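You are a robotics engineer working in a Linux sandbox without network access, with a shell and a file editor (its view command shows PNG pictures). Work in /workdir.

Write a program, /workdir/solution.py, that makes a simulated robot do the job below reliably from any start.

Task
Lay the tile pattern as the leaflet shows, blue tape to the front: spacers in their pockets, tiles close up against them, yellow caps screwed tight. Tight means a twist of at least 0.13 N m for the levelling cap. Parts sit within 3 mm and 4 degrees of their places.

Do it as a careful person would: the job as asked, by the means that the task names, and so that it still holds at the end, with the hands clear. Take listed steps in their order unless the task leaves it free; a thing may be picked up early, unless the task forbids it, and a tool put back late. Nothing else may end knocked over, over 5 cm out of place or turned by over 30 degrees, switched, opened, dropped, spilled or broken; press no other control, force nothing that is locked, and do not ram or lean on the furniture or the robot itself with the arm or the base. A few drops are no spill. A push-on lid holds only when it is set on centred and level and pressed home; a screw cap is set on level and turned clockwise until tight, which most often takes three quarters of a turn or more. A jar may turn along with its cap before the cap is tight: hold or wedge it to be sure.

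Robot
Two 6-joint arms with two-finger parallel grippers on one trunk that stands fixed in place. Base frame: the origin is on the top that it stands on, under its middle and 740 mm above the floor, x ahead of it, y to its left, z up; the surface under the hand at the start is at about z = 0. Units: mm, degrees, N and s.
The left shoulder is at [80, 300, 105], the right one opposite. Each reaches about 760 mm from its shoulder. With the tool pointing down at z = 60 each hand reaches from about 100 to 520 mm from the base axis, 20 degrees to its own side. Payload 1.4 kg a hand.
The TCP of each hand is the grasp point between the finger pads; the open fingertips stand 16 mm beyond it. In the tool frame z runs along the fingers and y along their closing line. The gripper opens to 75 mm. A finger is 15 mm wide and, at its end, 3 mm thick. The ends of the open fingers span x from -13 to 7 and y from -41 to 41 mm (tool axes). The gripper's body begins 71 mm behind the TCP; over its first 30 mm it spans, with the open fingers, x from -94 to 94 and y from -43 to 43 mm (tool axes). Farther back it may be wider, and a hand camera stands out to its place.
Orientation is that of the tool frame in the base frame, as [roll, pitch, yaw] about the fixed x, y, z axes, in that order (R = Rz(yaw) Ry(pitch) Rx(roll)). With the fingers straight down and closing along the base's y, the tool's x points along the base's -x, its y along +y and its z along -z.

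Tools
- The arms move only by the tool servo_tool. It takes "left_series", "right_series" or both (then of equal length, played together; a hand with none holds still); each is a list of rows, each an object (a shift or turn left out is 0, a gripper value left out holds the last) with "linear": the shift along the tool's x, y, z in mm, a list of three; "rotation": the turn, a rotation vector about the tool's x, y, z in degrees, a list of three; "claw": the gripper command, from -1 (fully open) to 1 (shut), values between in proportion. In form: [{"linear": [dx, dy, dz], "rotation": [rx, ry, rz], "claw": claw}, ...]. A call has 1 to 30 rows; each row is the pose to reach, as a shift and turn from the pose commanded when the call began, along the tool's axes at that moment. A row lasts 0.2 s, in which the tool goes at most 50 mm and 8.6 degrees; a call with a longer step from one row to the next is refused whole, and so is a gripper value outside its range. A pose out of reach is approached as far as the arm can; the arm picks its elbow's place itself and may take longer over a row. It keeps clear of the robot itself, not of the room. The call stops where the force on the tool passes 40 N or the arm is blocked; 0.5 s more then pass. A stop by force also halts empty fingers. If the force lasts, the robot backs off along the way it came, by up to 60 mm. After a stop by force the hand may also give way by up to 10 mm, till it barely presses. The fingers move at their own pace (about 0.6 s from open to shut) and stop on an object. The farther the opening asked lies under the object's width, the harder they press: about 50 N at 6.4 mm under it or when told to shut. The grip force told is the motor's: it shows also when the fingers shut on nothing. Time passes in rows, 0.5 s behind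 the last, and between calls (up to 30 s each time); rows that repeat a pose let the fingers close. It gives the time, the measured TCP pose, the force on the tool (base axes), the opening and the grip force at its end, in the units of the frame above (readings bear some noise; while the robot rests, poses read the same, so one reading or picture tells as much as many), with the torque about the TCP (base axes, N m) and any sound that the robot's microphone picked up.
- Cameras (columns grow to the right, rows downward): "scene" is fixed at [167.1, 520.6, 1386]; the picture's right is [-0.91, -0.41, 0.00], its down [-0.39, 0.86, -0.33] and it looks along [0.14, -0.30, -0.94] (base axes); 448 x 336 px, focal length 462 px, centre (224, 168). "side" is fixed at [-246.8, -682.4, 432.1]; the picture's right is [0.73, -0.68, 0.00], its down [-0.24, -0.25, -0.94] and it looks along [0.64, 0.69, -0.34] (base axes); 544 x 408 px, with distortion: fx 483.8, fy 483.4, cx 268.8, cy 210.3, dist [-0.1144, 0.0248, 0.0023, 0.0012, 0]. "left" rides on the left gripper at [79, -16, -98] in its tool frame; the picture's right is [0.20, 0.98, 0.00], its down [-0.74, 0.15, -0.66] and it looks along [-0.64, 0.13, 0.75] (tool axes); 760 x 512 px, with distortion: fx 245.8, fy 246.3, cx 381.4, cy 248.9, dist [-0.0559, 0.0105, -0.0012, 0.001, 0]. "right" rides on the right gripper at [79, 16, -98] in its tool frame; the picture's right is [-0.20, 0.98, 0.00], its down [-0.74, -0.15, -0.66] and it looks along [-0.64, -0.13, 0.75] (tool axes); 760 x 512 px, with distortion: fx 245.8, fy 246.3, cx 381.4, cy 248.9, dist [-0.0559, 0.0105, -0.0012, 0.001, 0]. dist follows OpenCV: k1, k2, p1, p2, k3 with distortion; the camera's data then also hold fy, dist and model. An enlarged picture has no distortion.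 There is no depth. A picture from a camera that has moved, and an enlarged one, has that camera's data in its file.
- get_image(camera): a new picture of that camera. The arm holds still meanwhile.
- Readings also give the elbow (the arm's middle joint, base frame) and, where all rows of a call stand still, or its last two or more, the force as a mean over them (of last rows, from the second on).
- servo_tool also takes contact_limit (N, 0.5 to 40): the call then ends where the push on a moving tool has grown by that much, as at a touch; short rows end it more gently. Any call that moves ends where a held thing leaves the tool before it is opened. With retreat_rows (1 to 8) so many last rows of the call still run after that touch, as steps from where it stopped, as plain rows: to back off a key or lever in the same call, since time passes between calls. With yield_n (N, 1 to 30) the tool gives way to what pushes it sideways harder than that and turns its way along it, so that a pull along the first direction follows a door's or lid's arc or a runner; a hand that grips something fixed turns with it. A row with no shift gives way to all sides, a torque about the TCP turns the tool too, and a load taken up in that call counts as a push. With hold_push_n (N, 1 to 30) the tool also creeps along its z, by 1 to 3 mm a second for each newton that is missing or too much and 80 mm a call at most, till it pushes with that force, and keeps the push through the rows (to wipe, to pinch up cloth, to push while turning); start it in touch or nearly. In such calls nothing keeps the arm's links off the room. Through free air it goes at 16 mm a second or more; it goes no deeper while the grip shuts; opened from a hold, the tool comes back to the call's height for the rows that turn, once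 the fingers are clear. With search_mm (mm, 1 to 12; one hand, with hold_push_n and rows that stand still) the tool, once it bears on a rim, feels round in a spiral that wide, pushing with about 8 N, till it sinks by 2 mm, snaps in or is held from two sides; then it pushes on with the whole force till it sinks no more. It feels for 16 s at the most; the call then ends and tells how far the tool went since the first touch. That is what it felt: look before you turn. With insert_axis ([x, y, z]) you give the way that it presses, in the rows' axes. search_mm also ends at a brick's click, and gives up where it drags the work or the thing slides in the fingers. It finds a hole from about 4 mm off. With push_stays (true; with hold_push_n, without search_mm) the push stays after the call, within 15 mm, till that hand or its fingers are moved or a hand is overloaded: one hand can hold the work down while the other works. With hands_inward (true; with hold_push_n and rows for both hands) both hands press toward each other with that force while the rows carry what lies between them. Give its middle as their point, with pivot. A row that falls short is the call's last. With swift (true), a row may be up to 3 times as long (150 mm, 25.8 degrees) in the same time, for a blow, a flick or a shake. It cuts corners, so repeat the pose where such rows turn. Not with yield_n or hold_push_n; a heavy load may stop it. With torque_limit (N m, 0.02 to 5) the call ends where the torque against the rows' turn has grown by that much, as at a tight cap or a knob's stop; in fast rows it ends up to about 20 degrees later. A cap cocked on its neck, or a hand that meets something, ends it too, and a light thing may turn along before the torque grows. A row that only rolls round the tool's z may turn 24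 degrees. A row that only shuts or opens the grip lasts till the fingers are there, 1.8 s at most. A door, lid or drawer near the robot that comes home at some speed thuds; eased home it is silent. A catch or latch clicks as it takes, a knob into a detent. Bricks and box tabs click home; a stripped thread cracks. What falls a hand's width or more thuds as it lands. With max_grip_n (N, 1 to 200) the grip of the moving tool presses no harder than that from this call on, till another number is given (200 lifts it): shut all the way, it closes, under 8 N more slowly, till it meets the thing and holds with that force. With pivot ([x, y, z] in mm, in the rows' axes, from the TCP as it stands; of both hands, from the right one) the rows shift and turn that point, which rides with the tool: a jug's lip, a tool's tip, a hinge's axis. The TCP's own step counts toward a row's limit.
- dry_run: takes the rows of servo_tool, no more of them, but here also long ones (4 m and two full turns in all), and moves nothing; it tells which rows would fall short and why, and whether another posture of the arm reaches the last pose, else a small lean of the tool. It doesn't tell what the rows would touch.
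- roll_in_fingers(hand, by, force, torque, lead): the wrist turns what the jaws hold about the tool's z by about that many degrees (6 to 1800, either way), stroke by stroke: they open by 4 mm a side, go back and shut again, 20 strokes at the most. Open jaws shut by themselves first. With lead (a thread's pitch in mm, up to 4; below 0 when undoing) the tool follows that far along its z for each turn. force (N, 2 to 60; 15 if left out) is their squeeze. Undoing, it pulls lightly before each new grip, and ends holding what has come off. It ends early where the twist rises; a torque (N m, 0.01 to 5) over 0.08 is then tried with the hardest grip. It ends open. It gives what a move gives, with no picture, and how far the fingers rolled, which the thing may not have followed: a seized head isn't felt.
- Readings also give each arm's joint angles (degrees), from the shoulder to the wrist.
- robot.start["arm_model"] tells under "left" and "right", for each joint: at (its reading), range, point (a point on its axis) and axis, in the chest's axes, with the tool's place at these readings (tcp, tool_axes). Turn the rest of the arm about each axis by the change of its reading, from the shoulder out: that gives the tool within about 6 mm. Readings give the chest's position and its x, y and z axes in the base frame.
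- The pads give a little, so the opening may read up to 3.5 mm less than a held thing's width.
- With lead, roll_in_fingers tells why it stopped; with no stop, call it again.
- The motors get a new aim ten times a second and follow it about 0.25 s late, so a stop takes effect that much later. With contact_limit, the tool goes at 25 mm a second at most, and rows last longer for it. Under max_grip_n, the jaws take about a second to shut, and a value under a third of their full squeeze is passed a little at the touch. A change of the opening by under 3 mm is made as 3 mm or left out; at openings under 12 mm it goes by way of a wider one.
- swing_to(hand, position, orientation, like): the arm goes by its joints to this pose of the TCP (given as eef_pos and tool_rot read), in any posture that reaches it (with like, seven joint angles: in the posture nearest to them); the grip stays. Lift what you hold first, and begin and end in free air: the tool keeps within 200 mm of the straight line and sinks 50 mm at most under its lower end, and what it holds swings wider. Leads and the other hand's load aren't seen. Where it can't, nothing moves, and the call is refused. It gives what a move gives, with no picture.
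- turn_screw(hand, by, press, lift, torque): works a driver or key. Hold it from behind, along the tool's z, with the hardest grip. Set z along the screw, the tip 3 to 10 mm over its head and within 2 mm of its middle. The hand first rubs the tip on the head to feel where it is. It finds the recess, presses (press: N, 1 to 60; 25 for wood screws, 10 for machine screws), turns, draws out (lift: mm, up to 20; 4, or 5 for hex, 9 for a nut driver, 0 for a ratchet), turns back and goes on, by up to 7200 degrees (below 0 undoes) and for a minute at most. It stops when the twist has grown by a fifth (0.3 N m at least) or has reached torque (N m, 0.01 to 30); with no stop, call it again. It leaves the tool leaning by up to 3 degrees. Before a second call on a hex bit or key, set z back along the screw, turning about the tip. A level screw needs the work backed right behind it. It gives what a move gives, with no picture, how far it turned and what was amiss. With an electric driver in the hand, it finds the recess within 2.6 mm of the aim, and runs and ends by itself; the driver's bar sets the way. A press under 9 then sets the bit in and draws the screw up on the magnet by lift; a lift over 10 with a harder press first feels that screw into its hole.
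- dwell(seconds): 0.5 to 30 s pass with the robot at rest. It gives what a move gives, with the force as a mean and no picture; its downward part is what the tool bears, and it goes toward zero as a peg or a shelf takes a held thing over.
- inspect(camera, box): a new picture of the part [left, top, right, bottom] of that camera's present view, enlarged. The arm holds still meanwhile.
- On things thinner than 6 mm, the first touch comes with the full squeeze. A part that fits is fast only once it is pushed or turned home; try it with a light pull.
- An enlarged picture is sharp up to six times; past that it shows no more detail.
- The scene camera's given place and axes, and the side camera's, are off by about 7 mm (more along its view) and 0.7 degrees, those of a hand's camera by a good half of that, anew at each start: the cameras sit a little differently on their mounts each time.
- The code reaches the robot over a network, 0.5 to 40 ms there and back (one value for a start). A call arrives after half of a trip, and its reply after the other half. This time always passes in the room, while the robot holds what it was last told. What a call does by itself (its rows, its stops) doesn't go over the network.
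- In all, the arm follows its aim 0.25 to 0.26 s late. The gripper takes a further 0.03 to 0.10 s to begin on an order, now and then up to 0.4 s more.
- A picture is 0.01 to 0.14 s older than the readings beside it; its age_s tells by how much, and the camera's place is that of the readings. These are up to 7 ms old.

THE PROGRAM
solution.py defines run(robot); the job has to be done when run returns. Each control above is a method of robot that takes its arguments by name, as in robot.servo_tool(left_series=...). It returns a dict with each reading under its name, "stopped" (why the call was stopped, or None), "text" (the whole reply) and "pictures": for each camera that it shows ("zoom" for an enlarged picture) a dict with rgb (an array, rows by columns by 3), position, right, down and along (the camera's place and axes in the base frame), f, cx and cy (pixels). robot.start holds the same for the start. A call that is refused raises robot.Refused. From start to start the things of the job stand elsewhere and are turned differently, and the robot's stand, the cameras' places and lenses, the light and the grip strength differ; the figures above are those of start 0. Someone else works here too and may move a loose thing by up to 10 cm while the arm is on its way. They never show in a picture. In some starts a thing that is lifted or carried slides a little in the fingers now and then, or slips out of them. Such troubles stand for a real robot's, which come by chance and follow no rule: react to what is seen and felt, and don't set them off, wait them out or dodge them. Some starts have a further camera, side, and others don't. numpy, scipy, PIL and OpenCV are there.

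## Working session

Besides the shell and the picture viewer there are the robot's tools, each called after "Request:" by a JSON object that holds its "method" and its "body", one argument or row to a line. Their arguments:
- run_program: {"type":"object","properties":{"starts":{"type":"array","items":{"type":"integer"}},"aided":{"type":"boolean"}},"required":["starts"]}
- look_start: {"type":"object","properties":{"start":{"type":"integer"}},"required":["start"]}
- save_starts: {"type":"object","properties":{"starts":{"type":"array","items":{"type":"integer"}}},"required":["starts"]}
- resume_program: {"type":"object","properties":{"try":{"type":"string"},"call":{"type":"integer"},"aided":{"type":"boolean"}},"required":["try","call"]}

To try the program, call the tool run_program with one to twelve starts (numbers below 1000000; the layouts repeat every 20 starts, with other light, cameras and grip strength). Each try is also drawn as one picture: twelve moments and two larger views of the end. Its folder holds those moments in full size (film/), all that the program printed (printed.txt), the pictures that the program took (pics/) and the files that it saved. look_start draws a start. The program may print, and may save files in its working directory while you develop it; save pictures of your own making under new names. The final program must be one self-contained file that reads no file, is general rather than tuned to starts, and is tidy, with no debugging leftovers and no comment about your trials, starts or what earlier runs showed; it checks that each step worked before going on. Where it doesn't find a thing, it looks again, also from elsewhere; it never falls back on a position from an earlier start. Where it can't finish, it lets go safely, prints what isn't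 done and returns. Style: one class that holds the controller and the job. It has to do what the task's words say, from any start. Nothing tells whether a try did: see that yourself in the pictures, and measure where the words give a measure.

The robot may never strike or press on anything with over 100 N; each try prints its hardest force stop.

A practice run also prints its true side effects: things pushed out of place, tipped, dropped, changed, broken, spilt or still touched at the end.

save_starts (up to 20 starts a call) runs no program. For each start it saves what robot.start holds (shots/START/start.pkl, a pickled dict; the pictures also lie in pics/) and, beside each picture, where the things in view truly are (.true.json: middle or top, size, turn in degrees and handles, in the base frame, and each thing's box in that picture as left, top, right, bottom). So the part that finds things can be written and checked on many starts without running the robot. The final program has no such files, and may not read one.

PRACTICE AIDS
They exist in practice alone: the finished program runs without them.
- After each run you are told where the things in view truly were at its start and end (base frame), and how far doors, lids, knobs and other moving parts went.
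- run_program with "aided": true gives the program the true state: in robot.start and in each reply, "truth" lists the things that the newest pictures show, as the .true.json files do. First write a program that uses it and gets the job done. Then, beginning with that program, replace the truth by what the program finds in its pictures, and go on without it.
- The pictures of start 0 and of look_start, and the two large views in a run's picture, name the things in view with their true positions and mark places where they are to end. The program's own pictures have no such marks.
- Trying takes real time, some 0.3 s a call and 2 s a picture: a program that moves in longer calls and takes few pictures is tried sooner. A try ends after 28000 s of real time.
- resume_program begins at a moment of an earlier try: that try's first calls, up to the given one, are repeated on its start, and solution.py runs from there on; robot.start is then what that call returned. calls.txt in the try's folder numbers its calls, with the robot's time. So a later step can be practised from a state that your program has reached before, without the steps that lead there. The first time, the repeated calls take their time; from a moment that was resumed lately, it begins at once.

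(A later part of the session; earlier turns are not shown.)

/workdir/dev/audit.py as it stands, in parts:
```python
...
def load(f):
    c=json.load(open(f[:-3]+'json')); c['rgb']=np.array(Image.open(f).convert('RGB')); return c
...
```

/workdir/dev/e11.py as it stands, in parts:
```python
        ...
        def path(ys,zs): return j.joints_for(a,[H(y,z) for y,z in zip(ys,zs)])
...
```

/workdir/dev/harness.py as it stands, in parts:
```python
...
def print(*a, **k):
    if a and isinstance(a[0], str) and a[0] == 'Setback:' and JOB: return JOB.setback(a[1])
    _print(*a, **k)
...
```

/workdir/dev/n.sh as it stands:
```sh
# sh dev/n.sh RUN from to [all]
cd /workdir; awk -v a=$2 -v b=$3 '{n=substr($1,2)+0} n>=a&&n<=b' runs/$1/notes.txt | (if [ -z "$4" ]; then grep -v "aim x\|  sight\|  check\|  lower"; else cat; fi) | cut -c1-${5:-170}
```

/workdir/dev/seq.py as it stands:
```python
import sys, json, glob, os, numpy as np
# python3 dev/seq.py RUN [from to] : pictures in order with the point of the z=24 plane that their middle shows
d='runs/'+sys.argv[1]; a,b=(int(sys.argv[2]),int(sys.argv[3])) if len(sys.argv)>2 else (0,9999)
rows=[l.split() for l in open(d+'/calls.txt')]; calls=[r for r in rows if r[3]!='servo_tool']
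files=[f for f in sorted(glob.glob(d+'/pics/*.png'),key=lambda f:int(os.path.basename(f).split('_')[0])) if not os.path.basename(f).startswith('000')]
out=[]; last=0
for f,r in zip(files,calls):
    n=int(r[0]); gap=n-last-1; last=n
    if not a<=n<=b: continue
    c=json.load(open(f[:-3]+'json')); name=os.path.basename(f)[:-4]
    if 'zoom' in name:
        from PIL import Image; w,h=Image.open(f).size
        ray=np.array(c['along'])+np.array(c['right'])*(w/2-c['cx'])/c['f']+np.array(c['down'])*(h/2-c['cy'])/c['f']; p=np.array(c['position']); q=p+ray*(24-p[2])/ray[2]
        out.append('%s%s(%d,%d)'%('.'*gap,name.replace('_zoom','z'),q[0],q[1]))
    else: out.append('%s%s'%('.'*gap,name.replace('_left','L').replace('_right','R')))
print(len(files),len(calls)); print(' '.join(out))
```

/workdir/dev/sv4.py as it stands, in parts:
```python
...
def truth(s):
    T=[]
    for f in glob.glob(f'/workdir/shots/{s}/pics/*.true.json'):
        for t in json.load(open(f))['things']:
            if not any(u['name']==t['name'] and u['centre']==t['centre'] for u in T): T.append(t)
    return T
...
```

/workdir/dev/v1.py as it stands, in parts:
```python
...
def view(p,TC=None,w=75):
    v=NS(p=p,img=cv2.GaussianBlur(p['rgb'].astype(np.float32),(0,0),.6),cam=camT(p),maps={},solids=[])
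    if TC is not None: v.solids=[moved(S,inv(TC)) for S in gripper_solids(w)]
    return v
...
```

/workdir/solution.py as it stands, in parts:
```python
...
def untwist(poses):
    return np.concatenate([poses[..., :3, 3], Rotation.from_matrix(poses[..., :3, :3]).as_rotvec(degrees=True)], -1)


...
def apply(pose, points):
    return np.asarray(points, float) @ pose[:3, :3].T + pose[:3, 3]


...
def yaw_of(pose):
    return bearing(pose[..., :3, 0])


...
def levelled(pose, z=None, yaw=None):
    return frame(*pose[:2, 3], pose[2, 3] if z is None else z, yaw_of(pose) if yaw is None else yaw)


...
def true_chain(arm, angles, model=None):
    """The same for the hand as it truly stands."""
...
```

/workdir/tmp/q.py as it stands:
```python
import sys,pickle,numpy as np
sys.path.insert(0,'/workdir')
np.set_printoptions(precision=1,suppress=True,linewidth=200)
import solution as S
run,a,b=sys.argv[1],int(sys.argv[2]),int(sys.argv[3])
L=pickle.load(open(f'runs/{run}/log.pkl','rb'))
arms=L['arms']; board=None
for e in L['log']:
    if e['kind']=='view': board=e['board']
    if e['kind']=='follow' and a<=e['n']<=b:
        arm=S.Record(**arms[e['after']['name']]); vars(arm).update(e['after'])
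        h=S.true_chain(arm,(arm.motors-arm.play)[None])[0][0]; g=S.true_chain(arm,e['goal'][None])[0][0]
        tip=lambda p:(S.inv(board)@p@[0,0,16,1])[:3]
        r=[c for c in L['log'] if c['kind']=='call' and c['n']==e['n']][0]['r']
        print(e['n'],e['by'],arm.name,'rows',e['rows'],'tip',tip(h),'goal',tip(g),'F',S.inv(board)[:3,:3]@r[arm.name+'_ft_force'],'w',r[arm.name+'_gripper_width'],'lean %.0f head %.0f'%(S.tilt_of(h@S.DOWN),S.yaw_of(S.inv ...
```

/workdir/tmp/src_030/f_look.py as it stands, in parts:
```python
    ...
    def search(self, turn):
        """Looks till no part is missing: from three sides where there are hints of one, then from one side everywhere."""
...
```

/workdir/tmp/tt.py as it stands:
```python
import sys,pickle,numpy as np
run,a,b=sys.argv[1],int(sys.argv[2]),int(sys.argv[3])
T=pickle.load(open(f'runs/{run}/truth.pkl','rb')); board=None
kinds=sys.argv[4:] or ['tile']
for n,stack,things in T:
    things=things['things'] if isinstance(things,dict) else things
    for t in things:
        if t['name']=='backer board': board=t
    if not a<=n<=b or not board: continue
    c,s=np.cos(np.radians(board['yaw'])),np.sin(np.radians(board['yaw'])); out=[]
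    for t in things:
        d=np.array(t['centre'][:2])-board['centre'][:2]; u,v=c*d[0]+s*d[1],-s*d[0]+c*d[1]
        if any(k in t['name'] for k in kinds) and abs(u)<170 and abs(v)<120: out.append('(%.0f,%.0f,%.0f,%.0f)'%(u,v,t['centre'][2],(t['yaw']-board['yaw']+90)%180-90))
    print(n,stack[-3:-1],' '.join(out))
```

```bash
cd /workdir && sh dev/n.sh 032_start522 250 300 all 210; python3 tmp/q.py 032_start522 262 290; python3 tmp/tt.py 032_start522 262 290 tile | cut -c1-200 | awk 'NR%2==1'
```

```text
[250 479s]   took; seen off -0.5 -1.7 -1.1 0.1 0.5 -0.0 width 49.1
[254 489s]   sight q 0.69 0.69 inhand 0.6 -0.0 0.1 -0.4 -0.1 -0.1 | board 2.0 -0.1 0.8 0.2 0.3 -0.4 | off -1.0 -1.0 11.1 -1.5 -0.8 -0.2 | F 0.0 1.3 -0.4
[256 494s]   aim x2 -0.2 -0.1 1.3 0.2 -0.1 -0.3
[262 499s]   sight q 0.68 0.68 inhand 0.0 0.0 -0.0 -0.0 -0.1 0.0 | board -0.5 -1.0 -0.5 0.0 -0.1 0.2 | off 0.4 0.4 12.8 0.1 -0.4 -0.3 | F 4.3 0.9 -1.0
[270 510s]   sight q 0.69 0.69 inhand 0.0 -0.0 0.0 0.0 -0.2 -0.0 | board -0.6 -0.7 -0.6 -0.2 0.0 0.1 | off 1.7 1.4 14.2 0.3 -0.4 -0.4 | F -0.9 0.1 -0.8
[278 520s]   sight q 0.68 0.68 inhand 0.0 0.0 -0.0 -0.0 -0.0 0.0 | board -0.1 0.7 0.6 0.1 -0.1 -0.0 | off 0.3 -2.6 11.5 -0.3 0.0 0.5 | F 1.5 0.3 -0.7
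[286 532s]   sight q 0.70 0.70 inhand 0.0 -0.0 -0.1 -0.0 -0.1 -0.0 | board 0.2 0.3 -0.1 0.0 -0.0 -0.1 | off -0.2 -1.7 11.4 -0.2 -0.3 0.4 | F 2.1 0.7 -1.1
[288 538s]   lower (13, -4, 6.4) calls 32 0.5 -3.1 9.4 -0.5 -0.0 -0.1 F 0.3 -0.1 -0.6
[288 538s] SETBACK the tile does not go down
[293 552s] bring cream 493.4 -214.4 right cost 8 lean 0 to 104.0 59.0 0.0 
[297 564s]   aim x1 0.1 -0.6 0.7 0.3 0.2 -0.2
[298 566s]   took; seen off 2.3 0.5 -0.2 -0.4 -0.8 0.1 width 49.1
[299 568s] SETBACK stopped in row 6 (right hand): the held thing left the tool; the commanded pose is now the measured one
263 lower right rows 6 tip [102.7  58.1   1.1] goal [103.   58.2  -6.8] F [-0.7  2.5  4.9] w 49.1 lean 2 head -180
264 lower right rows 2 tip [104.3  56.8   9.4] goal [102.7  58.1  10.2] F [ 2.8 -3.7 -1.2] w 49.1 lean 1 head 180
265 lower right rows 6 tip [102.4  58.6   0.7] goal [103.   58.3  -6.8] F [-0.3  2.3  6.5] w 49.1 lean 1 head -180
266 lower right rows 2 tip [103.3  58.2   8.5] goal [102.4  58.6  10.2] F [-0.1 -0.7 -1. ] w 49.1 lean 1 head -179
267 lower right rows 6 tip [103.   59.    0.6] goal [103.2  58.1  -6.8] F [-0.2  1.6  5. ] w 49.1 lean 2 head -180
268 lower right rows 2 tip [103.8  59.3  10.6] goal [103.   58.9  10.2] F [-0.1 -0.9 -0.8] w 49.1 lean 1 head 180
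271 lower right rows 6 tip [103.4  58.4   0.6] goal [103.   58.   -7.4] F [-0.6  2.2  7. ] w 49.1 lean 1 head -180
272 lower right rows 2 tip [105.2  57.3   6.7] goal [103.4  58.4   9.6] F [-0.8  1.6 -1.3] w 49.1 lean 1 head -180
273 lower right rows 6 tip [102.   56.7   0.1] goal [102.8  58.1  -7.4] F [0.3 3.2 9. ] w 49.1 lean 1 head -180
274 lower right rows 2 tip [103.1  55.2   5.6] goal [102.   56.7   9.6] F [ 0.5 -0.9 -1.1] w 49.1 lean 0 head -180
275 lower right rows 6 tip [103.3  57.8   1.1] goal [103.2  59.   -7.4] F [-0.4  1.2  5.2] w 49.1 lean 1 head -180
276 lower right rows 2 tip [103.   56.6   9. ] goal [103.3  57.8   9.6] F [-0.3  1.5 -0.7] w 49.1 lean 1 head -179
279 lower right rows 6 tip [102.9  59.4   1.5] goal [103.5  60.6  -5.7] F [-1.4  1.9  6.9] w 49.1 lean 1 head 180
280 lower right rows 2 tip [103.3  57.    7.7] goal [102.9  59.4  11.3] F [-0.1  0.4 -0.8] w 49.1 lean 0 head 180
281 lower right rows 6 tip [103.6  60.3   1.7] goal [103.7  60.7  -5.7] F [-0.1  1.   5.8] w 49.1 lean 1 head -180
282 lower right rows 2 tip [103.8  59.8   9.3] goal [103.6  60.2  11.3] F [ 1.3 -1.3 -2.1] w 49.1 lean 1 head -180
283 lower right rows 6 tip [103.5  59.9   2. ] goal [103.6  60.5  -5.7] F [-0.1  1.9  6.7] w 49.1 lean 1 head -180
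284 lower right rows 2 tip [103.4  58.2   9.8] goal [103.5  59.9  11.3] F [-0.7  2.1 -1.1] w 49.1 lean 1 head -180
287 lower right rows 6 tip [103.7  58.5   0.3] goal [103.8  59.8  -6.4] F [-0.4  0.5  5.4] w 49.1 lean 1 head 180
288 lower right rows 2 tip [104.2  56.1   6.9] goal [103.7  58.5  10.6] F [ 0.1  0.3 -0.6] w 49.1 lean 1 head 180
290 put_back right rows 38 tip [258.4 103.2   4.5] goal [258.  102.6   6.3] F [-0.4  1.6  0.4] w 49.1 lean 1 head -0
262 ['look_closely', 'look'] (104,1,29,0) (-104,55,29,0) (-104,1,29,0) (104,60,41,0) (-1,1,29,0)
264 ['follow', 'follow'] (104,1,29,0) (-104,55,29,0) (-104,1,29,0) (105,58,41,0) (-1,1,29,0)
266 ['follow', 'follow'] (104,1,29,0) (-104,55,29,0) (-104,1,29,0) (105,60,40,1) (-1,1,29,0)
268 ['follow', 'follow'] (104,1,29,0) (-104,55,29,0) (-104,1,29,0) (106,61,42,0) (-1,1,29,0)
270 ['look_closely', 'look'] (104,1,29,0) (-104,55,29,0) (-104,1,29,0) (106,61,42,0) (-1,1,29,0)
272 ['follow', 'follow'] (104,1,29,0) (-104,55,29,0) (-104,1,29,0) (104,57,38,1) (-1,1,29,0)
274 ['follow', 'follow'] (104,1,29,0) (-104,55,29,0) (-104,1,29,0) (104,56,37,0) (-1,1,29,0)
276 ['follow', 'follow'] (104,1,29,0) (-104,55,29,0) (-104,1,29,0) (104,57,40,1) (-1,1,29,0)
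278 ['look_closely', 'look'] (104,1,29,0) (-104,55,29,0) (-104,1,29,0) (104,57,40,1) (-1,1,29,0)
280 ['follow', 'follow'] (104,1,29,0) (-104,55,29,0) (-104,1,29,0) (104,57,38,0) (-1,1,29,0)
282 ['follow', 'follow'] (104,1,29,0) (-104,55,29,0) (-104,1,29,0) (104,60,40,1) (-1,1,29,0)
284 ['follow', 'follow'] (104,1,29,0) (-104,55,29,0) (-104,1,29,0) (103,58,40,1) (-1,1,29,0)
286 ['look_closely', 'look'] (104,1,29,0) (-104,55,29,0) (-104,1,29,0) (103,58,40,1) (-1,1,29,0)
288 ['follow', 'follow'] (104,1,29,0) (-104,55,29,0) (-104,1,29,0) (104,57,38,0) (-1,1,29,0)
290 ['follow', 'follow'] (104,1,29,0) (-104,55,29,0) (-104,1,29,0) (-1,1,29,0)
```

```bash
cd /workdir && cat > tmp/bs.py <<'E'
import sys,pickle,numpy as np,glob
sys.path.insert(0,'/workdir')
np.set_printoptions(precision=1,suppress=True,linewidth=200)
import solution as S
run=sys.argv[1]
L=pickle.load(open(f'runs/{run}/log.pkl','rb'))
last=None; view=None
for e in L['log']:
    if e['kind']=='view': view=e
    if e['kind']=='fit' and e['by']=='sight_board' and e['fit']:
        p=e['fit']['pose']; a=view['arm']
        print(e['tags'][0][0],a['name'][0],'q %.2f'%e['fit']['quality'],p[:3,3],S.untwist(S.inv(S.levelled(p))@p)[3:5],'%.1f'%S.yaw_of(p),'joints',a['motors'].round(), view['held'] and view['held']['kind'])
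E
python3 tmp/bs.py 032_start403 | awk '$1>190 && $1<480'
```

```text
198 l q 0.56 [360.4 119.6  28.6] [-0.1  0.1] -88.7 joints [ 47.  38.  61.  79.  88. -44.] tile
206 l q 0.52 [359.5 119.8  28.6] [ 0.4 -0. ] -88.7 joints [ 47.  38.  65.  75.  88. -44.] None
215 l q 0.53 [361.1 119.2  28.7] [0.1 0.2] -88.5 joints [ 38.  23.  85.  73.  91. -54.] tile
222 l q 0.48 [360.4 120.1  28.1] [0.  0.5] -88.7 joints [ 37.  24.  88.  70.  91. -54.] None
222 l q 0.48 [360.4 120.1  28.1] [0.  0.5] -88.7 joints [ 37.  24.  88.  70.  91. -54.] None
231 l q 0.55 [361.8 120.2  28.4] [0.3 0.5] -88.5 joints [ 20.  25.  90.  66.  92. -72.] tile
237 l q 0.57 [361.5 121.   28.3] [0.2 0.6] -88.4 joints [ 19.  24.  88.  69.  91. -72.] None
243 l q 0.58 [360.8 120.2  28.2] [0.  0.6] -88.5 joints [ 18.  31.  77.  72.  91. -73.] None
249 l q 0.55 [360.7 120.1  28.4] [-0.   0.6] -88.5 joints [ 18.  31.  77.  72.  91. -73.] None
255 l q 0.57 [360.8 120.5  28.1] [0.1 0.6] -88.5 joints [ 19.  31.  78.  72.  91. -72.] None
263 r q 0.71 [361.2 119.   28.2] [ 0.2 -0.1] -88.8 joints [ 41.  52.  44.  79.  80. -47.] tile
271 r q 0.71 [360.8 119.   27.5] [ 0.2 -0.3] -88.8 joints [ 41.  52.  41.  81.  81. -47.] None
277 r q 0.65 [361.3 118.4  28. ] [-0.1 -0.2] -88.8 joints [ 36.  55.  35.  80.  74. -50.] None
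285 r q 0.65 [361.4 118.3  27.7] [ 0.1 -0.4] -88.7 joints [ 37.  56.  34.  81.  74. -50.] None
291 r q 0.64 [361.1 118.4  27.4] [ 0.1 -0.3] -88.7 joints [ 37.  57.  31.  82.  74. -49.] None
297 r q 0.31 [359.3 113.4  23.3] [ 0.5 -0.1] -90.3 joints [ 38.  64.  19.  88.  74. -48.] None
297 r q 0.57 [351.5 110.4  14.2] [-2.1 -1.9] -88.8 joints [ 38.  64.  19.  88.  74. -48.] None
306 l q 0.31 [356.8 117.4  20.2] [-2.  -0.6] -88.2 joints [ 33.  35.  73.  73.  88. -58.] tile
306 l q 0.49 [360.4 119.5  27.6] [0.3 0.1] -88.7 joints [ 33.  35.  73.  73.  88. -58.] tile
320 l q 0.42 [361.  120.9  28.9] [ 0.4 -0.1] -88.4 joints [ 33.  35.  74.  72.  91. -59.] tile
320 l q 0.41 [361.  120.9  28.9] [ 0.4 -0.1] -88.4 joints [ 33.  35.  74.  72.  91. -59.] tile
328 l q 0.40 [360.  120.4  28.7] [0.3 0. ] -88.5 joints [ 32.  35.  76.  70.  91. -59.] tile
328 l q 0.40 [360.  120.4  28.7] [0.3 0. ] -88.5 joints [ 32.  35.  76.  70.  91. -59.] tile
336 l q 0.40 [360.3 119.5  28.6] [ 0.2 -0. ] -88.5 joints [ 30.  31.  81.  65.  86. -61.] tile
336 l q 0.40 [360.3 119.4  28.6] [ 0.2 -0. ] -88.5 joints [ 30.  31.  81.  65.  86. -61.] tile
345 l q 0.42 [360.4 119.7  28.5] [ 0.1 -0.2] -88.6 joints [ 28.  27.  83.  64.  81. -63.] None
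345 l q 0.42 [360.4 119.7  28.5] [ 0.1 -0.2] -88.6 joints [ 28.  27.  83.  64.  81. -63.] None
353 l q 0.41 [360.7 120.2  29. ] [ 0.5 -0.3] -88.6 joints [ 33.  35.  73.  72.  91. -58.] tile
353 l q 0.40 [360.6 120.2  29. ] [ 0.6 -0.3] -88.5 joints [ 33.  35.  73.  72.  91. -58.] tile
360 l q 0.35 [359.9 121.   29.1] [ 0.2 -0. ] -88.5 joints [ 32.  37.  72.  73.  89. -60.] tile
360 l q 0.34 [359.6 120.8  29.3] [0.4 0. ] -88.4 joints [ 32.  37.  72.  73.  89. -60.] tile
360 l q 0.34 [359.7 120.8  29.3] [0.4 0. ] -88.4 joints [ 32.  37.  72.  73.  89. -60.] tile
365 l q 0.45 [359.5 120.8  29.2] [0.2 0.1] -88.6 joints [ 31.  35.  72.  75.  89. -60.] None
365 l q 0.46 [359.3 119.9  28.7] [0.  0.5] -88.9 joints [ 31.  35.  72.  75.  89. -60.] None
371 l q 0.50 [360.  120.4  28.7] [0.4 0.1] -88.8 joints [ 30.  42.  60.  79.  91. -61.] None
381 l q 0.53 [362.3 120.2  28.2] [0.4 0.2] -88.6 joints [ 28.   1. 119.  61.  90. -63.] tile
387 l q 0.55 [361.6 120.5  29. ] [ 0.5 -0.2] -88.5 joints [ 27.   1. 116.  64.  90. -64.] None
393 l q 0.54 [362.1 120.7  27.8] [0.2 0.2] -88.6 joints [ 32.  -7. 123.  63.  91. -59.] None
399 l q 0.50 [362.  121.5  28. ] [0.1 0.2] -88.5 joints [ 30.  -6. 123.  63.  91. -61.] None
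407 r q 0.61 [361.3 120.5  28.6] [0.5 0.3] -88.7 joints [ 55.  39.  68.  76.  89. -33.] tile
415 r q 0.66 [359.3 120.   27.7] [ 0.1 -0.2] -88.6 joints [ 55.  38.  67.  78.  89. -33.] None
423 r q 0.64 [361.1 119.7  28.1] [ 0.1 -0. ] -88.6 joints [ 59.  33.  75.  75.  90. -29.] None
429 r q 0.62 [361.4 120.2  28.6] [0.1 0.1] -88.6 joints [ 59.  33.  73.  75.  90. -29.] None
435 r q 0.60 [361.4 119.6  28.2] [0.1 0. ] -88.7 joints [ 59.  34.  73.  75.  90. -29.] None
444 l q 0.58 [361.4 119.1  28.1] [0.1 0.1] -88.6 joints [ 40.   9. 110.  57.  84. -50.] tile
451 l q 0.59 [360.8 118.9  27.6] [ 0.  -0.1] -88.8 joints [ 40.   8. 108.  59.  85. -50.] None
457 l q 0.58 [360.5 119.4  27.8] [-0.2 -0.1] -88.9 joints [ 48.   8. 108.  63.  91. -43.] None
468 r q 0.52 [361.3 120.3  28.6] [0.2 0.1] -88.5 joints [45. 30. 79. 74. 89. 92.] cap
476 r q 0.51 [360.4 119.6  27.7] [-0.1 -0. ] -88.6 joints [45. 29. 76. 77. 90. 91.] None
```

```bash
cd /workdir && cat > tmp/bs2.py <<'E'
import re,glob,numpy as np
np.set_printoptions(precision=1,suppress=True,linewidth=200)
rows=[]
for f in sorted(glob.glob('runs/0[12]*/notes.txt')+glob.glob('runs/032*/notes.txt')):
    if not re.search(r'runs/(019|020|022|032)',f): continue
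    first=False
    for l in open(f):
        if 'bring' in l: first=True; kind=l.split()[3]; b=l
        m=re.search(r'board (.*?) \| off (.*?) \| F (.*)',l)
        if m and first:
            first=False; rows.append((f[5:17],l.split()[0],kind,np.array(m.group(1).split(),float),np.array(m.group(2).split(),float),np.array(m.group(3).split(),float)))
B=np.array([r[3] for r in rows]); print(len(B)); print(np.percentile(np.abs(B),[50,90,97,99,100],axis=0))
for r in rows:
    if np.linalg.norm(r[3][:3])>5.5 or r[5][2]>5: print(*r)
E
python3 tmp/bs2.py
```

```text
452
[[ 0.8  1.   0.6  0.2  0.2  0.1]
 [ 2.   2.2  1.6  0.5  0.5  0.3]
 [ 3.   3.   2.6  0.6  0.6  0.5]
 [ 4.   4.3  3.6  0.8  0.9  0.7]
 [ 8.5  8.5 14.1  2.4  2.   1.2]]
020_start202 [140 spacer [ 4.7 -3.3 -4.7 -1.5  1.1  1.2] [ 5.8  7.2 17.9 -0.4 -1.4 -1.1] [2.  2.  1.6]
020_start204 [99 spacer [ 0.3  5.7  1.   0.1  0.2 -0.5] [ 0.1 -5.6 12.6 -3.5  0.2  0.6] [ 0.1  2.2 -0.2]
032_start402 [120 spacer [ 4.4 -2.9 -5.6 -0.7 -0.7 -0.1] [-4.   2.5 21.2  0.4  1.   0.1] [ 0.4 -0.2  0.2]
032_start403 [307 red [-8.5  8.5 14.1  2.4  2.   0.1] [ 13.5  -9.5  17.9  -3.6 -17.   -0.5] [ 2.4 -1.8 10.9]
032_start515 [283 red [-2.9 -4.7 -1.1 -0.4  0.2  0.4] [ 3.3  2.4 15.1 -0.1  0.3 -0.7] [-0.5  0.8 -0.5]
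032_start515 [390 cap [ 3.8  5.1 -0.1  0.1 -0.1 -0.8] [-4.2 -2.6 20.2 -0.4  0.2  1. ] [0.5 0.9 0.7]
032_start522 [122 spacer [ 4.7 -2.7 -7.8 -1.2 -1.6 -0.2] [ 8.5 13.2 40.   4.1 -3.7 -0.1] [-0.6 -1.2  0.1]
```

```bash
cd /workdir && sh dev/n.sh 032_start538 140 232 all 190; python3 dev/seq.py 032_start538 1 4 | head -1; ls runs/032_start538/pics | grep png | tr '\n' ' ' | cut -c1-1800; sh dev/n.sh 032_start522 240 254 all 190; python3 tmp/q.py 032_start522 244 256
```

```text
[142 284s]   sight q 0.78 0.78 inhand 0.2 0.7 0.2 -0.4 -0.7 -0.4 | board -0.4 -0.2 -0.4 -0.3 0.0 0.3 | off 0.1 2.5 12.8 0.2 -0.5 -0.6 | F 1.6 -0.8 0.7
[143 287s]   aim x1 0.3 -0.4 1.0 0.1 0.1 -0.2
[144 289s]   lower (7, -4, 6.4) calls 1 0.4 0.1 0.3 0.1 -0.2 0.2 F 1.5 -2.0 5.3
[148 291s]   check q 0.60 0.79 -51.5 27.1 -3.8 -0.1 0.0 0.1
[148 291s]   done 0.3 0.0 0.0 0.0 0.0
[148 291s] bring green 467.8 290.5 left cost 1 lean 0 to -104.0 0.0 0.0 
[150 297s] SETBACK the tile is not where it was
[156 302s] survey 467.8 290.5 0 17 missing ['green']
[159 330s] survey 494.0 -201.8 70 17 missing ['green']
[161 334s] survey 389.3 -203.7 70 17 missing ['green']
[168 343s] survey 468.0 319.6 70 17 missing []
[168 343s] bring green 259.0 305.9 left cost 5 lean 0 to -104.0 0.0 0.0 
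[172 375s]   aim x1 0.3 0.1 0.4 0.1 0.1 0.1
[173 377s]   took; seen off -0.9 -0.4 0.6 -0.3 0.1 -0.4 width 49.1
[177 386s]   sight q 0.76 0.76 inhand -0.6 0.1 -3.9 0.2 2.1 -0.1 | board 0.2 2.6 0.1 0.0 0.0 0.1 | off -2.4 -3.9 37.3 -0.2 2.6 -0.5 | F 0.1 0.5 -0.2
[178 390s]   aim x1 -1.0 0.3 1.2 -0.1 -0.2 -0.0
[179 391s]   lower (39, 28, 4.5) calls 1 -0.6 -1.2 26.0 -0.3 0.1 0.1 F -0.3 0.1 -0.9
[180 393s]   lower (13, -4, 6.4) calls 1 0.1 -0.5 -0.4 -0.2 0.0 0.1 F 0.6 0.2 5.0
[184 396s]   check q 0.63 0.73 -103.4 -0.6 -0.0 0.1 0.1 -0.1
[184 396s]   done 0.3 -0.3 0.0 -0.1 0.0
[184 396s] bring red 363.2 312.8 left cost 17 lean 16 to 104.0 0.0 0.0 
[187 403s]   aim x1 0.9 -0.2 -0.1 0.1 0.3 0.1
[188 404s]   took; seen off 0.3 -0.7 0.2 -0.1 -0.2 -0.1 width 49.0
[192 413s]   sight q 0.79 0.79 inhand -0.5 -0.1 0.5 0.2 0.2 -0.1 | board 3.5 -3.0 1.4 -0.0 -0.5 -0.7 | off -3.3 1.9 40.3 0.1 0.7 0.1 | F 4.9 -5.5 0.6
[193 417s]   aim x1 0.3 -0.7 1.4 0.2 0.0 -0.1
[194 418s]   lower (39, 28, 4.5) calls 1 -0.5 -0.5 27.7 -0.1 -0.0 0.1 F 1.5 -2.4 0.7
[195 421s]   lower (13, -4, 6.4) calls 1 -0.4 -1.1 -0.9 -0.2 0.0 0.2 F 2.1 -2.4 2.3
[199 423s]   check q 0.70 0.81 104.3 -0.3 0.1 0.0 -0.1 0.1
[199 423s]   done 0.2 -0.2 0.0 0.1 0.0
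[199 423s] bring cream 466.8 420.3 left cost 1 lean 0 to 0.0 0.0 0.0 
[203 435s]   aim x1 -0.9 -0.4 -0.8 0.3 0.1 -0.0
[204 437s]   took; seen off -0.4 5.6 -0.6 -1.4 0.2 4.0 width 49.0
[208 445s] SETBACK the tile is not seen in the fingers
[213 459s] bring cream 462.1 420.0 left cost 5 lean 0 to 0.0 0.0 0.0 
[216 468s] SETBACK the tile is not where it was
[219 474s] survey 462.1 420.0 0 17 missing []
[219 474s] bring cream 458.3 452.6 left cost 17 lean 0 to 0.0 0.0 0.0 
[222 488s]   aim x1 0.3 0.0 -0.0 -0.0 0.4 -0.0
[223 490s]   took; seen off 0.9 0.3 0.1 -0.2 -0.8 0.3 width 49.1
[227 498s]   sight q 0.83 0.83 inhand 0.1 -0.1 -0.0 0.6 -0.1 -0.1 | board -0.6 -0.2 0.0 -0.1 0.0 0.1 | off 1.8 -1.1 41.5 0.3 -0.6 -0.4 | F 0.8 -1.5 -0.9
[229 503s]   aim x2 -0.2 0.6 0.8 0.1 -0.1 -0.2
[230 505s]   lower (39, 28, 4.5) calls 1 0.4 -0.8 26.7 -0.2 0.1 0.1 F -2.6 2.4 -1.8
[231 507s]   lower (13, -4, 6.4) calls 1 0.4 -0.1 0.3 -0.0 0.1 0.3 F 1.0 -2.3 5.1
230 230
000_left.png 000_right.png 000_scene.png 000_side.png 003_scene.png 005_left.png 008_left.png 010_zoom.png 011_left.png 014_left.png 016_left.png 019_left.png 021_left.png 024_left.png 026_left.png 029_left.png 031_left.png 034_left.png 036_left.png 039_left.png 043_right.png 046_right.png 048_zoom.png 049_right.png 052_right.png 054_right.png 057_right.png 059_right.png 062_right.png 064_right.png 067_right.png 069_right.png 072_right.png 074_right.png 077_right.png 081_left.png 083_left.png 087_zoom.png 092_right.png 093_zoom.png 101_right.png 102_zoom.png 104_zoom.png 108_right.png 109_zoom.png 111_zoom.png 116_right.png 117_zoom.png 125_right.png 126_zoom.png 129_zoom.png 133_right.png 134_zoom.png 141_right.png 142_zoom.png 145_zoom.png 150_right.png 151_zoom.png 157_right.png 158_zoom.png 163_zoom.png 169_left.png 170_zoom.png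 175_left.png 176_zoom.png 178_zoom.png 181_left.png 182_zoom.png 183_zoom.png 184_zoom.png 185_zoom.png 189_right.png 191_right.png 194_left.png 195_zoom.png 196_zoom.png 198_zoom.png 199_zoom.png 203_zoom.png 208_left.png 209_zoom.png 216_left.png 217_zoom.png 219_zoom.png 225_left.png 226_zoom.png 232_left.png 233_zoom.png 236_zoom.png 242_left.png 243_zoom.png 252_zoom.png 254_left.png 255_zoom.png 258_zoom.png 263_left.png 264_zoom.png 271_left.png 272_zoom.png 276_zoom.png 281_left.png 282_zoom.png 287_left.png 288_zoom.png 295_left.png 296_zoom.png 301_left.png 302_zoom.png 305_zoom.png 311_right.png 312_zoom.png 318_right.png 319_zoom.png 327_right.png 328_zoom.png 332_right.png 333_zoom.png 340_right.png 341_zoom.png 346_right.png 347_zoom.png 354_right.png 355_zoom.png 359_zoom.png 364_left.png 365_zoom.png 370_left.png 371_zoom.png 380_left.png 381_zoom.png 386_left.png 387_zoom.png 390_zoom.png 395_left.png 396_zoom.png 403_left.p
[242 458s]   check q 0.57 0.57 -103.2 54.2 0.6 -0.1 0.1 0.1
[242 458s]   done 0.4 0.1 0.0 0.0 0.0
[242 458s] bring cream 492.3 -213.8 right cost 5 lean 0 to 104.0 59.0 0.0 
[249 477s]   aim x4 0.8 0.6 1.4 -0.3 0.0 0.1
[250 479s]   took; seen off -0.5 -1.7 -1.1 0.1 0.5 -0.0 width 49.1
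[254 489s]   sight q 0.69 0.69 inhand 0.6 -0.0 0.1 -0.4 -0.1 -0.1 | board 2.0 -0.1 0.8 0.2 0.3 -0.4 | off -1.0 -1.0 11.1 -1.5 -0.8 -0.2 | F 0.0 1.3 -0.4
244 take right rows 15 tip [260.8  98.9  19.1] goal [257.6  99.9  26.4] F [-1.3  1.1  0.4] w 74.6 lean 1 head -1
246 aim right rows 7 tip [260.8  99.9 -10.8] goal [258.2 101.5  -4.1] F [-0.8  0.5  2.8] w 74.4 lean 2 head -0
247 aim right rows 5 tip [260.2 101.2  -9.9] goal [258.2 101.5  -4.1] F [-0.2 -0.   1. ] w 74.6 lean 1 head -1
248 aim right rows 5 tip [258.6 101.6  -6.5] goal [258.2 101.5  -4.1] F [-1.   0.9  2.4] w 74.6 lean 1 head -0
249 aim right rows 5 tip [259.1 100.8  -5.4] goal [258.2 101.5  -4.1] F [-0.6  0.6  0.1] w 74.6 lean 1 head -1
252 set_down right rows 39 tip [105.   57.1   9. ] goal [104.2  58.9  15.6] F [-1.3  0.  -0.4] w 49.1 lean 1 head 179
255 aim right rows 5 tip [107.4  57.6   9.9] goal [105.9  58.2  10.9] F [-0.9  0.1 -1. ] w 49.1 lean 1 head 180
256 aim right rows 5 tip [106.1  58.1   9.6] goal [105.9  58.2  10.9] F [ 0.3 -0.8  0.7] w 49.1 lean 1 head 180
```

```bash
cd /workdir && sed -n 1,80p dev/lib.py; cat dev/show.py; cat dev/resume.sh
```

```text
import sys,time,os,pickle,json,glob; sys.path.insert(0,'/workdir/dev')
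exec(''.join(open(f'/workdir/src/{n}.py').read() for n in('a_head','b_shapes','c_vision','d_kin')))
from vlib import loadpic,mont
np.set_printoptions(precision=2,suppress=True,linewidth=200)
def overlay(view,items,s=1,crop=None):
    im=cv2.resize(np.clip(view.image[:,:,::-1],0,255).astype(np.uint8),None,fx=s,fy=s,interpolation=cv2.INTER_CUBIC)
    for (pieces,pose,*bl),col in zip(items,itertools.cycle([(255,0,255),(255,128,0),(0,0,255)])):
        m=outline(view,pieces,pose,4/s,bl[0] if bl else ())
        for u in project(view,apply(inv(view.pose)@pose,m.points))*s: im[int(u[1]),int(u[0])]=col
    return im
def shape_opt(groups,make,g0,gs,spread,reaches,verbose=True):
    """groups: list of Record(views=[(view,arg)], pose, blockers). make(g,arg)->shape"""
    g=np.array(g0,float); gs=np.array(gs,float); free=np.nonzero(gs>0)[0]
    for G in groups: G.off=np.zeros(6)
    for reach in reaches:
        obs=[]
        for gi,G in enumerate(groups):
            pose=G.pose@twist(G.off)
            for v,arg in G.views:
                S=make(g,arg); m=outline(v,[(S,np.eye(4))],pose,4,getattr(G,'blockers',()))
                if len(m.points)<6: continue
                tc=inv(v.pose); eye=inv(tc@pose)[:3,3]
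                def E(S): return np.r_[S.edges,flank_edges(S,eye)]
                e=E(S)[m.index]; t=norm(m.points-e[:,:3],axis=1)/norm(e[:,3:6]-e[:,:3],axis=1)
                loc=apply(tc@pose,m.points); px=project(v,loc); w=project(v,apply(tc@pose,m.points+.1*m.ways))-px; w/=norm(w,axis=1)[:,None]+1e-12; n=np.c_[w[:,1],-w[:,0]]
                win=np.maximum(reach*v.focal[0]/loc[:,2],2.); pl,stg=crossings(v,px,w,win,m.signs)
                vo=stg*np.exp(-.5*(pl/(win[:,None]*.6))**2); b=vo.argmax(1); r=np.arange(len(b)); d=pl[r,b]; wt=vo[r,b]
                Jp=np.stack([((project(v,apply(tc@G.pose@twist(G.off+.01*k),m.points))-px)*n).sum(1)/.01 for k in np.eye(6)],1)
                Jg=[]
                for k in free:
                    g2=g.copy(); g2[k]+=.01; e2=E(make(g2,arg))[m.index]; P=e2[:,:3]+t[:,None]*(e2[:,3:6]-e2[:,:3]); Jg.append(((project(v,apply(tc@pose,P))-px)*n).sum(1)/.01)
                obs.append((gi,np.array(Jg).T,Jp,d,wt,m.index,d*loc[:,2]/v.focal[0]))
        N=len(free)+6*len(groups); H=np.zeros((N,N)); bb=np.zeros(N)
        for gi,Jg,Jp,d,wt,_,_ in obs:
            idx=np.r_[np.arange(len(free)),len(free)+6*gi+np.arange(6)]; J=np.c_[Jg,Jp]; H[np.ix_(idx,idx)]+=J.T@(J*wt[:,None]); bb[idx]+=J.T@(wt*d)
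        pr=1/np.r_[gs[free],np.tile(spread,len(groups))]**2; x0=np.r_[(g-g0)[free],np.concatenate([G.off for G in groups])]
        dx=np.linalg.solve(H+np.diag(pr),bb-pr*x0); g[free]+=dx[:len(free)]
        for gi,G in enumerate(groups): G.off+=dx[len(free)+6*gi:][:6]
    if verbose: print('g',g,'q %.2f'%np.mean(np.concatenate([o[4] for o in obs])),'rms px %.2f'%np.sqrt(np.average(np.concatenate([o[3] for o in obs])**2,weights=np.concatenate([o[4] for o in obs]))),'\n sd',np.sqrt(np.diag(inv(H+np.diag(pr))))[:len(free)])
    return g,obs
class Run:
    def __init__(s,d):
        s.d=d if os.path.isdir(d) else glob.glob(f'/workdir/runs/{d}')[0]; s.D=pickle.load(open(s.d+'/log.pkl','rb')); s.log=s.D['log']
        s.views={e['tag']:e for e in s.log if e['kind']=='view'}; s.fits=[e for e in s.log if e['kind']=='fit']
        fs=sorted(glob.glob(s.d+'/pics/*.png'),key=lambda f:int(os.path.basename(f).split('_')[0])); tags=s.D.get('pics') or list(s.views); s.files=dict(zip(tags[::-1],fs[::-1]))
    def file(s,tag): return s.files[tag]
    def view(s,tag):
        if isinstance(tag,int): tag=[t for t in s.views if t[0]==tag][0]
        e=s.views[tag]; v=make_view(loadpic(s.file(tag)),e['pose'],posed(gripper_solids(e['opening']),inv(e['arm']['camera']))); v.e=e; return v
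    def arm(s,h): return Record(**s.D['arms'][h])
    def draw(s,e,i=0,sc=1):
        v=s.view(e['tags'][i]); P=[(SHAPES[n] if n!='other' else finger_shape(v.e['opening']),T) for n,T in e['pieces']]
        if e['pieces'][0][0]=='other': v.solids=[]
        im=overlay(v,[(P,e['fit']['pose'] if e['fit'] else e['guess'],e['blockers'])],sc)
        cv2.putText(im,'%d %s q%.2f'%(e['tags'][i][0],e['by'],e['fit']['quality'] if e['fit'] else -1),(5,20),0,.6,(255,0,0),2); return im
    def fitline(s,e):
        f=e['fit']; return '%s %s %s '%([t[0] for t in e['tags']],e['by'],e['pieces'][0][0])+('q%.2f n%d off %s cpu %.1f'%(f['quality'],f['seen'],f['offset'],e['cpu']) if f else 'None')
# python3 dev/show.py run n0 n1 [by-filter] [cols] : draws fits whose last picture is in calls n0..n1
import sys; sys.path.insert(0,'/workdir/dev')
from lib import *
r=Run(sys.argv[1]); n0,n1=int(sys.argv[2]),int(sys.argv[3]); by=sys.argv[4] if len(sys.argv)>4 else ''
ims=[]
for e in r.fits:
    if n0<=e['tags'][-1][0]<=n1 and (not by or any(b in e['by'] for b in by.split(','))):
        print(r.fitline(e))
        for i in range(len(e['tags'])): ims.append(r.draw(e,i))
cols=int(sys.argv[5]) if len(sys.argv)>5 else 2
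mont(ims[:12],cols,w=760 if cols<3 else 600)
# sh dev/resume.sh run call dev/eN.py : solution.py with the snapshot of that call embedded as SNAP, SNAPN
cd /workdir; python3 - "$1" "$2" <<'P'
import sys,pickle,base64
D=pickle.load(open(f'runs/{sys.argv[1]}/log.pkl','rb')); n=int(sys.argv[2]); print('snaps',sorted(D['snaps']))
open('tmp/snap.py','w').write('SNAP=%r\nSNAPN=%d\n'%(base64.b64encode(D['snaps'][n]).decode(),n))
P
sh dev/build.sh tmp/snap.py "$3"; ls -la solution.py
```

```bash
cd /workdir && python3 dev/show.py 032_start538 149 150 '' 2; cp tmp/a.png tmp/b.png; python3 dev/show.py 032_start538 201 216 'sight_part,sight_held,<genexpr>' 2; python3 - <<'E'
import pickle
T=pickle.load(open('runs/032_start538/truth.pkl','rb'))
last=None
for n,st,th in T:
    th=th['things'] if isinstance(th,dict) else th
    s=[(t['centre'],t['yaw']) for t in th if t['name']=='glazed tile' and t['centre'][0]>420 and t['centre'][1]>250]
    if s!=last and n<225 and s: print(n,st[-3:-1],s); last=s
E
```

```text
[150] sight_part tile q0.36 n363 off [14.6  -0.86 -0.09 -0.02 -0.11  4.09] cpu 0.4
[202] sight_part tile q0.43 n419 off [ 0.08  5.58 -1.09 -1.79 -0.79  4.11] cpu 0.4
[208] <genexpr> tile q0.21 n334 off [-2.44 -0.23 -1.88  0.52 -2.85  0.14] cpu 0.3
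[208] <genexpr> tile q0.17 n324 off [-2.22 -0.37 -2.97  0.5  -7.55 -0.29] cpu 0.3
[216] sight_part tile q0.30 n399 off [ 8.    0.24 -1.29  0.45  0.26  0.86] cpu 0.3
1 ['follow', 'follow'] [([475.0, 295.0, 23.0], -90.0), ([475.0, 425.0, 23.0], -90.0)]
204 ['take', 'set_fingers'] [([475.0, 295.0, 23.0], -90.0), ([476.0, 425.0, 23.0], -89.0)]
205 ['follow', 'follow'] [([475.0, 295.0, 23.0], -90.0)]
209 ['follow', 'follow'] [([475.0, 295.0, 23.0], -90.0), ([466.0, 396.0, 85.0], -101.0)]
210 ['follow', 'follow'] [([475.0, 295.0, 23.0], -90.0), ([474.0, 427.0, 35.0], -89.0)]
211 ['follow', 'follow'] [([475.0, 295.0, 23.0], -90.0), ([475.0, 426.0, 23.0], -89.0)]
223 ['take', 'set_fingers'] [([475.0, 295.0, 23.0], -90.0), ([474.0, 427.0, 23.0], -89.0)]
224 ['follow', 'follow'] [([475.0, 295.0, 23.0], -90.0)]
```

View /workdir/tmp/b.png

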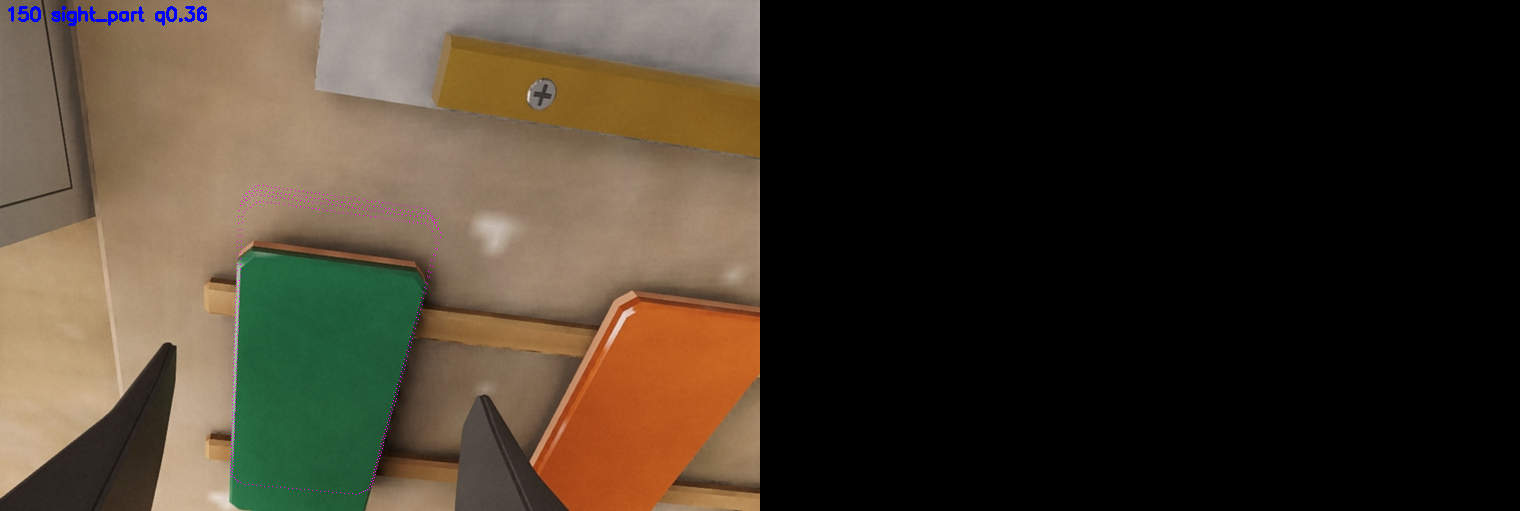

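View /workdir/tmp/a.png

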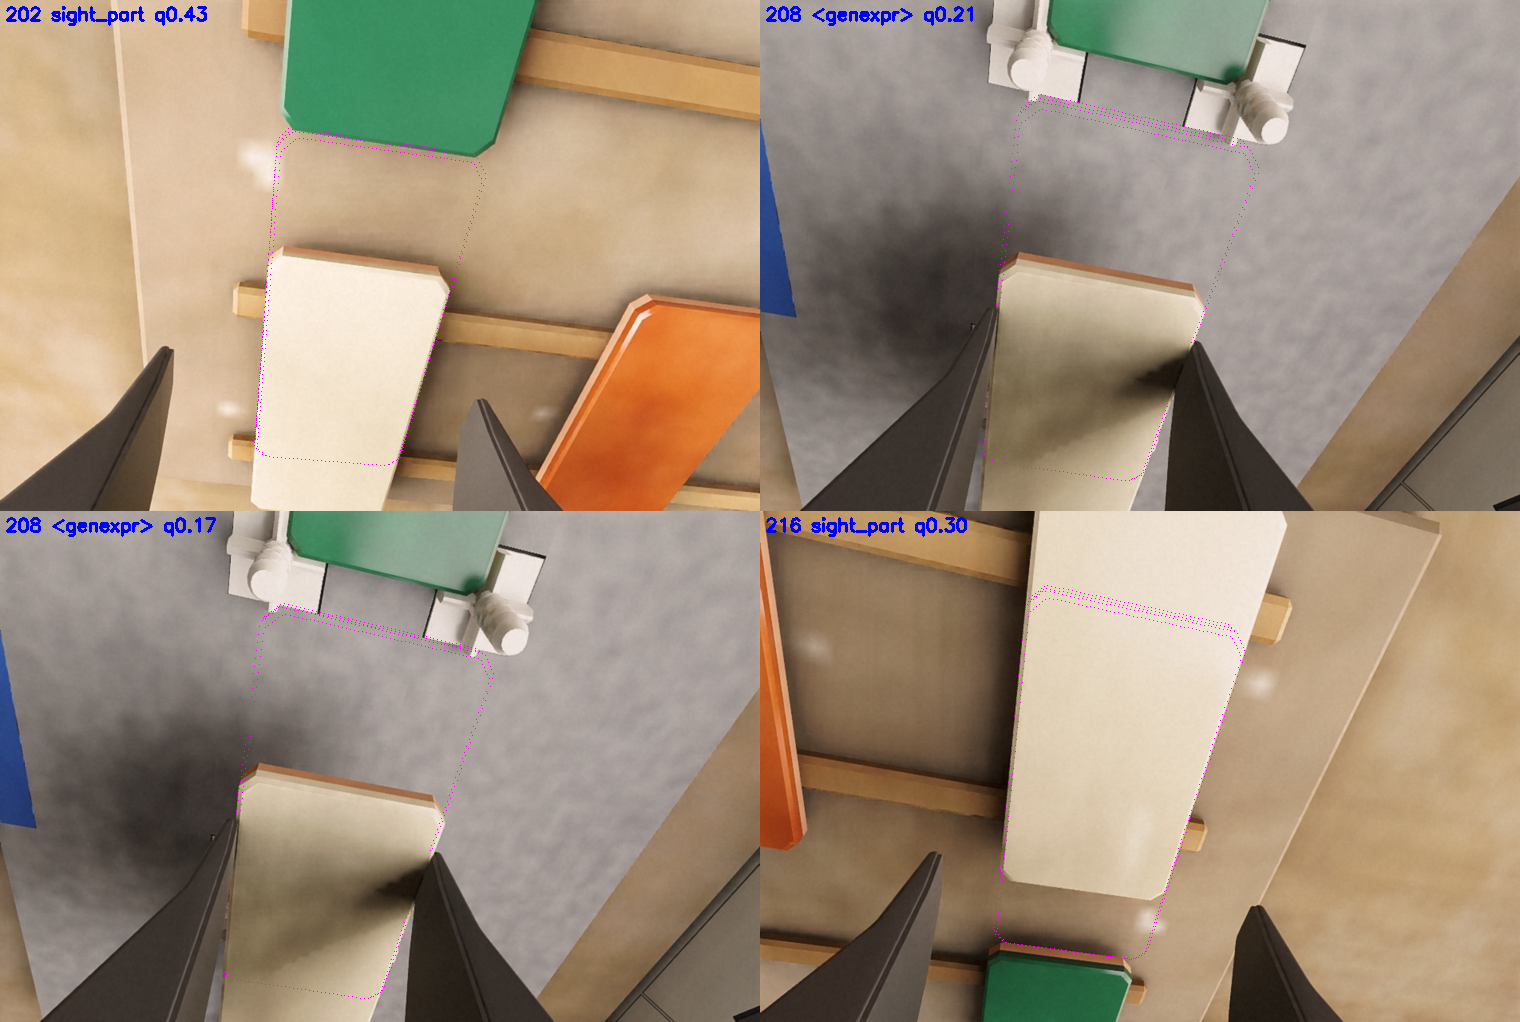

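```bash
cd /workdir && cat > tmp/g.py <<'E'
import sys,pickle,numpy as np,glob,re
sys.path.insert(0,'/workdir')
np.set_printoptions(precision=1,suppress=True,linewidth=200)
import solution as S
Q={}
for d in sorted(glob.glob('runs/0[23]*')):
    if not re.search(r'runs/(020|022|032)',d): continue
    L=pickle.load(open(d+'/log.pkl','rb'))
    V=[e for e in L['log'] if e['kind']=='view']
    i=next(k for k,e in enumerate(V) if e['arm']['name']=='right')
    a=V[i-1]; j=next(k for k,e in enumerate(V) if k>i and e['arm']['name']=='left'); b=V[j]
    arm=S.Record(**L['arms']['left']); vars(arm).update(a['arm'])
    ang=(arm.motors-arm.play)[None]
    p0=S.true_chain(arm,ang,a['arm']['model'])[0][0]; p1=S.true_chain(arm,ang,b['arm']['model'])[0][0]
    D=p1@S.inv(p0)
    print(d[5:],'left frame shift at (450,400):',S.apply(D,[450,400,20])-[450,400,20],'yaw %.1f'%S.yaw_of(D))
    log=L['log']
    for k,e in enumerate(log):
        if e['kind']=='fit' and e['by']=='sight_part' and e['fit'] and e['spread'][0]==14 and e['spread'][3]==1:
            f=e['fit']; Q.setdefault(e['pieces'][0][0],[]).append((f['quality'],f['weakest'],np.linalg.norm(f['offset'][:2]),d[5:],e['tags'][0][0]))
for k,v in Q.items():
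    print(k,len(v),'q pct',np.percentile([x[0] for x in v],[0,2,5,10,50]).round(2).tolist(),'off pct',np.percentile([x[2] for x in v],[50,90,97,100]))
    for x in sorted(v)[:9]: print('   q %.2f weak %.2f off %.1f %s %d'%x)
E
python3 tmp/g.py
```

```text
020_start202 left frame shift at (450,400): [-1.   1.7  1.2] yaw -0.1Traceback (most recent call last):
  File "/workdir/tmp/g.py", line 20, in <module>
    f=e['fit']; Q.setdefault(e['pieces'][0][0],[]).append((f['quality'],f['weakest'],np.linalg.norm(f['offset'][:2]),d[5:],e['tags'][0][0]))
                                                                        ~^^^^^^^^^^^
KeyError: 'weakest'
```

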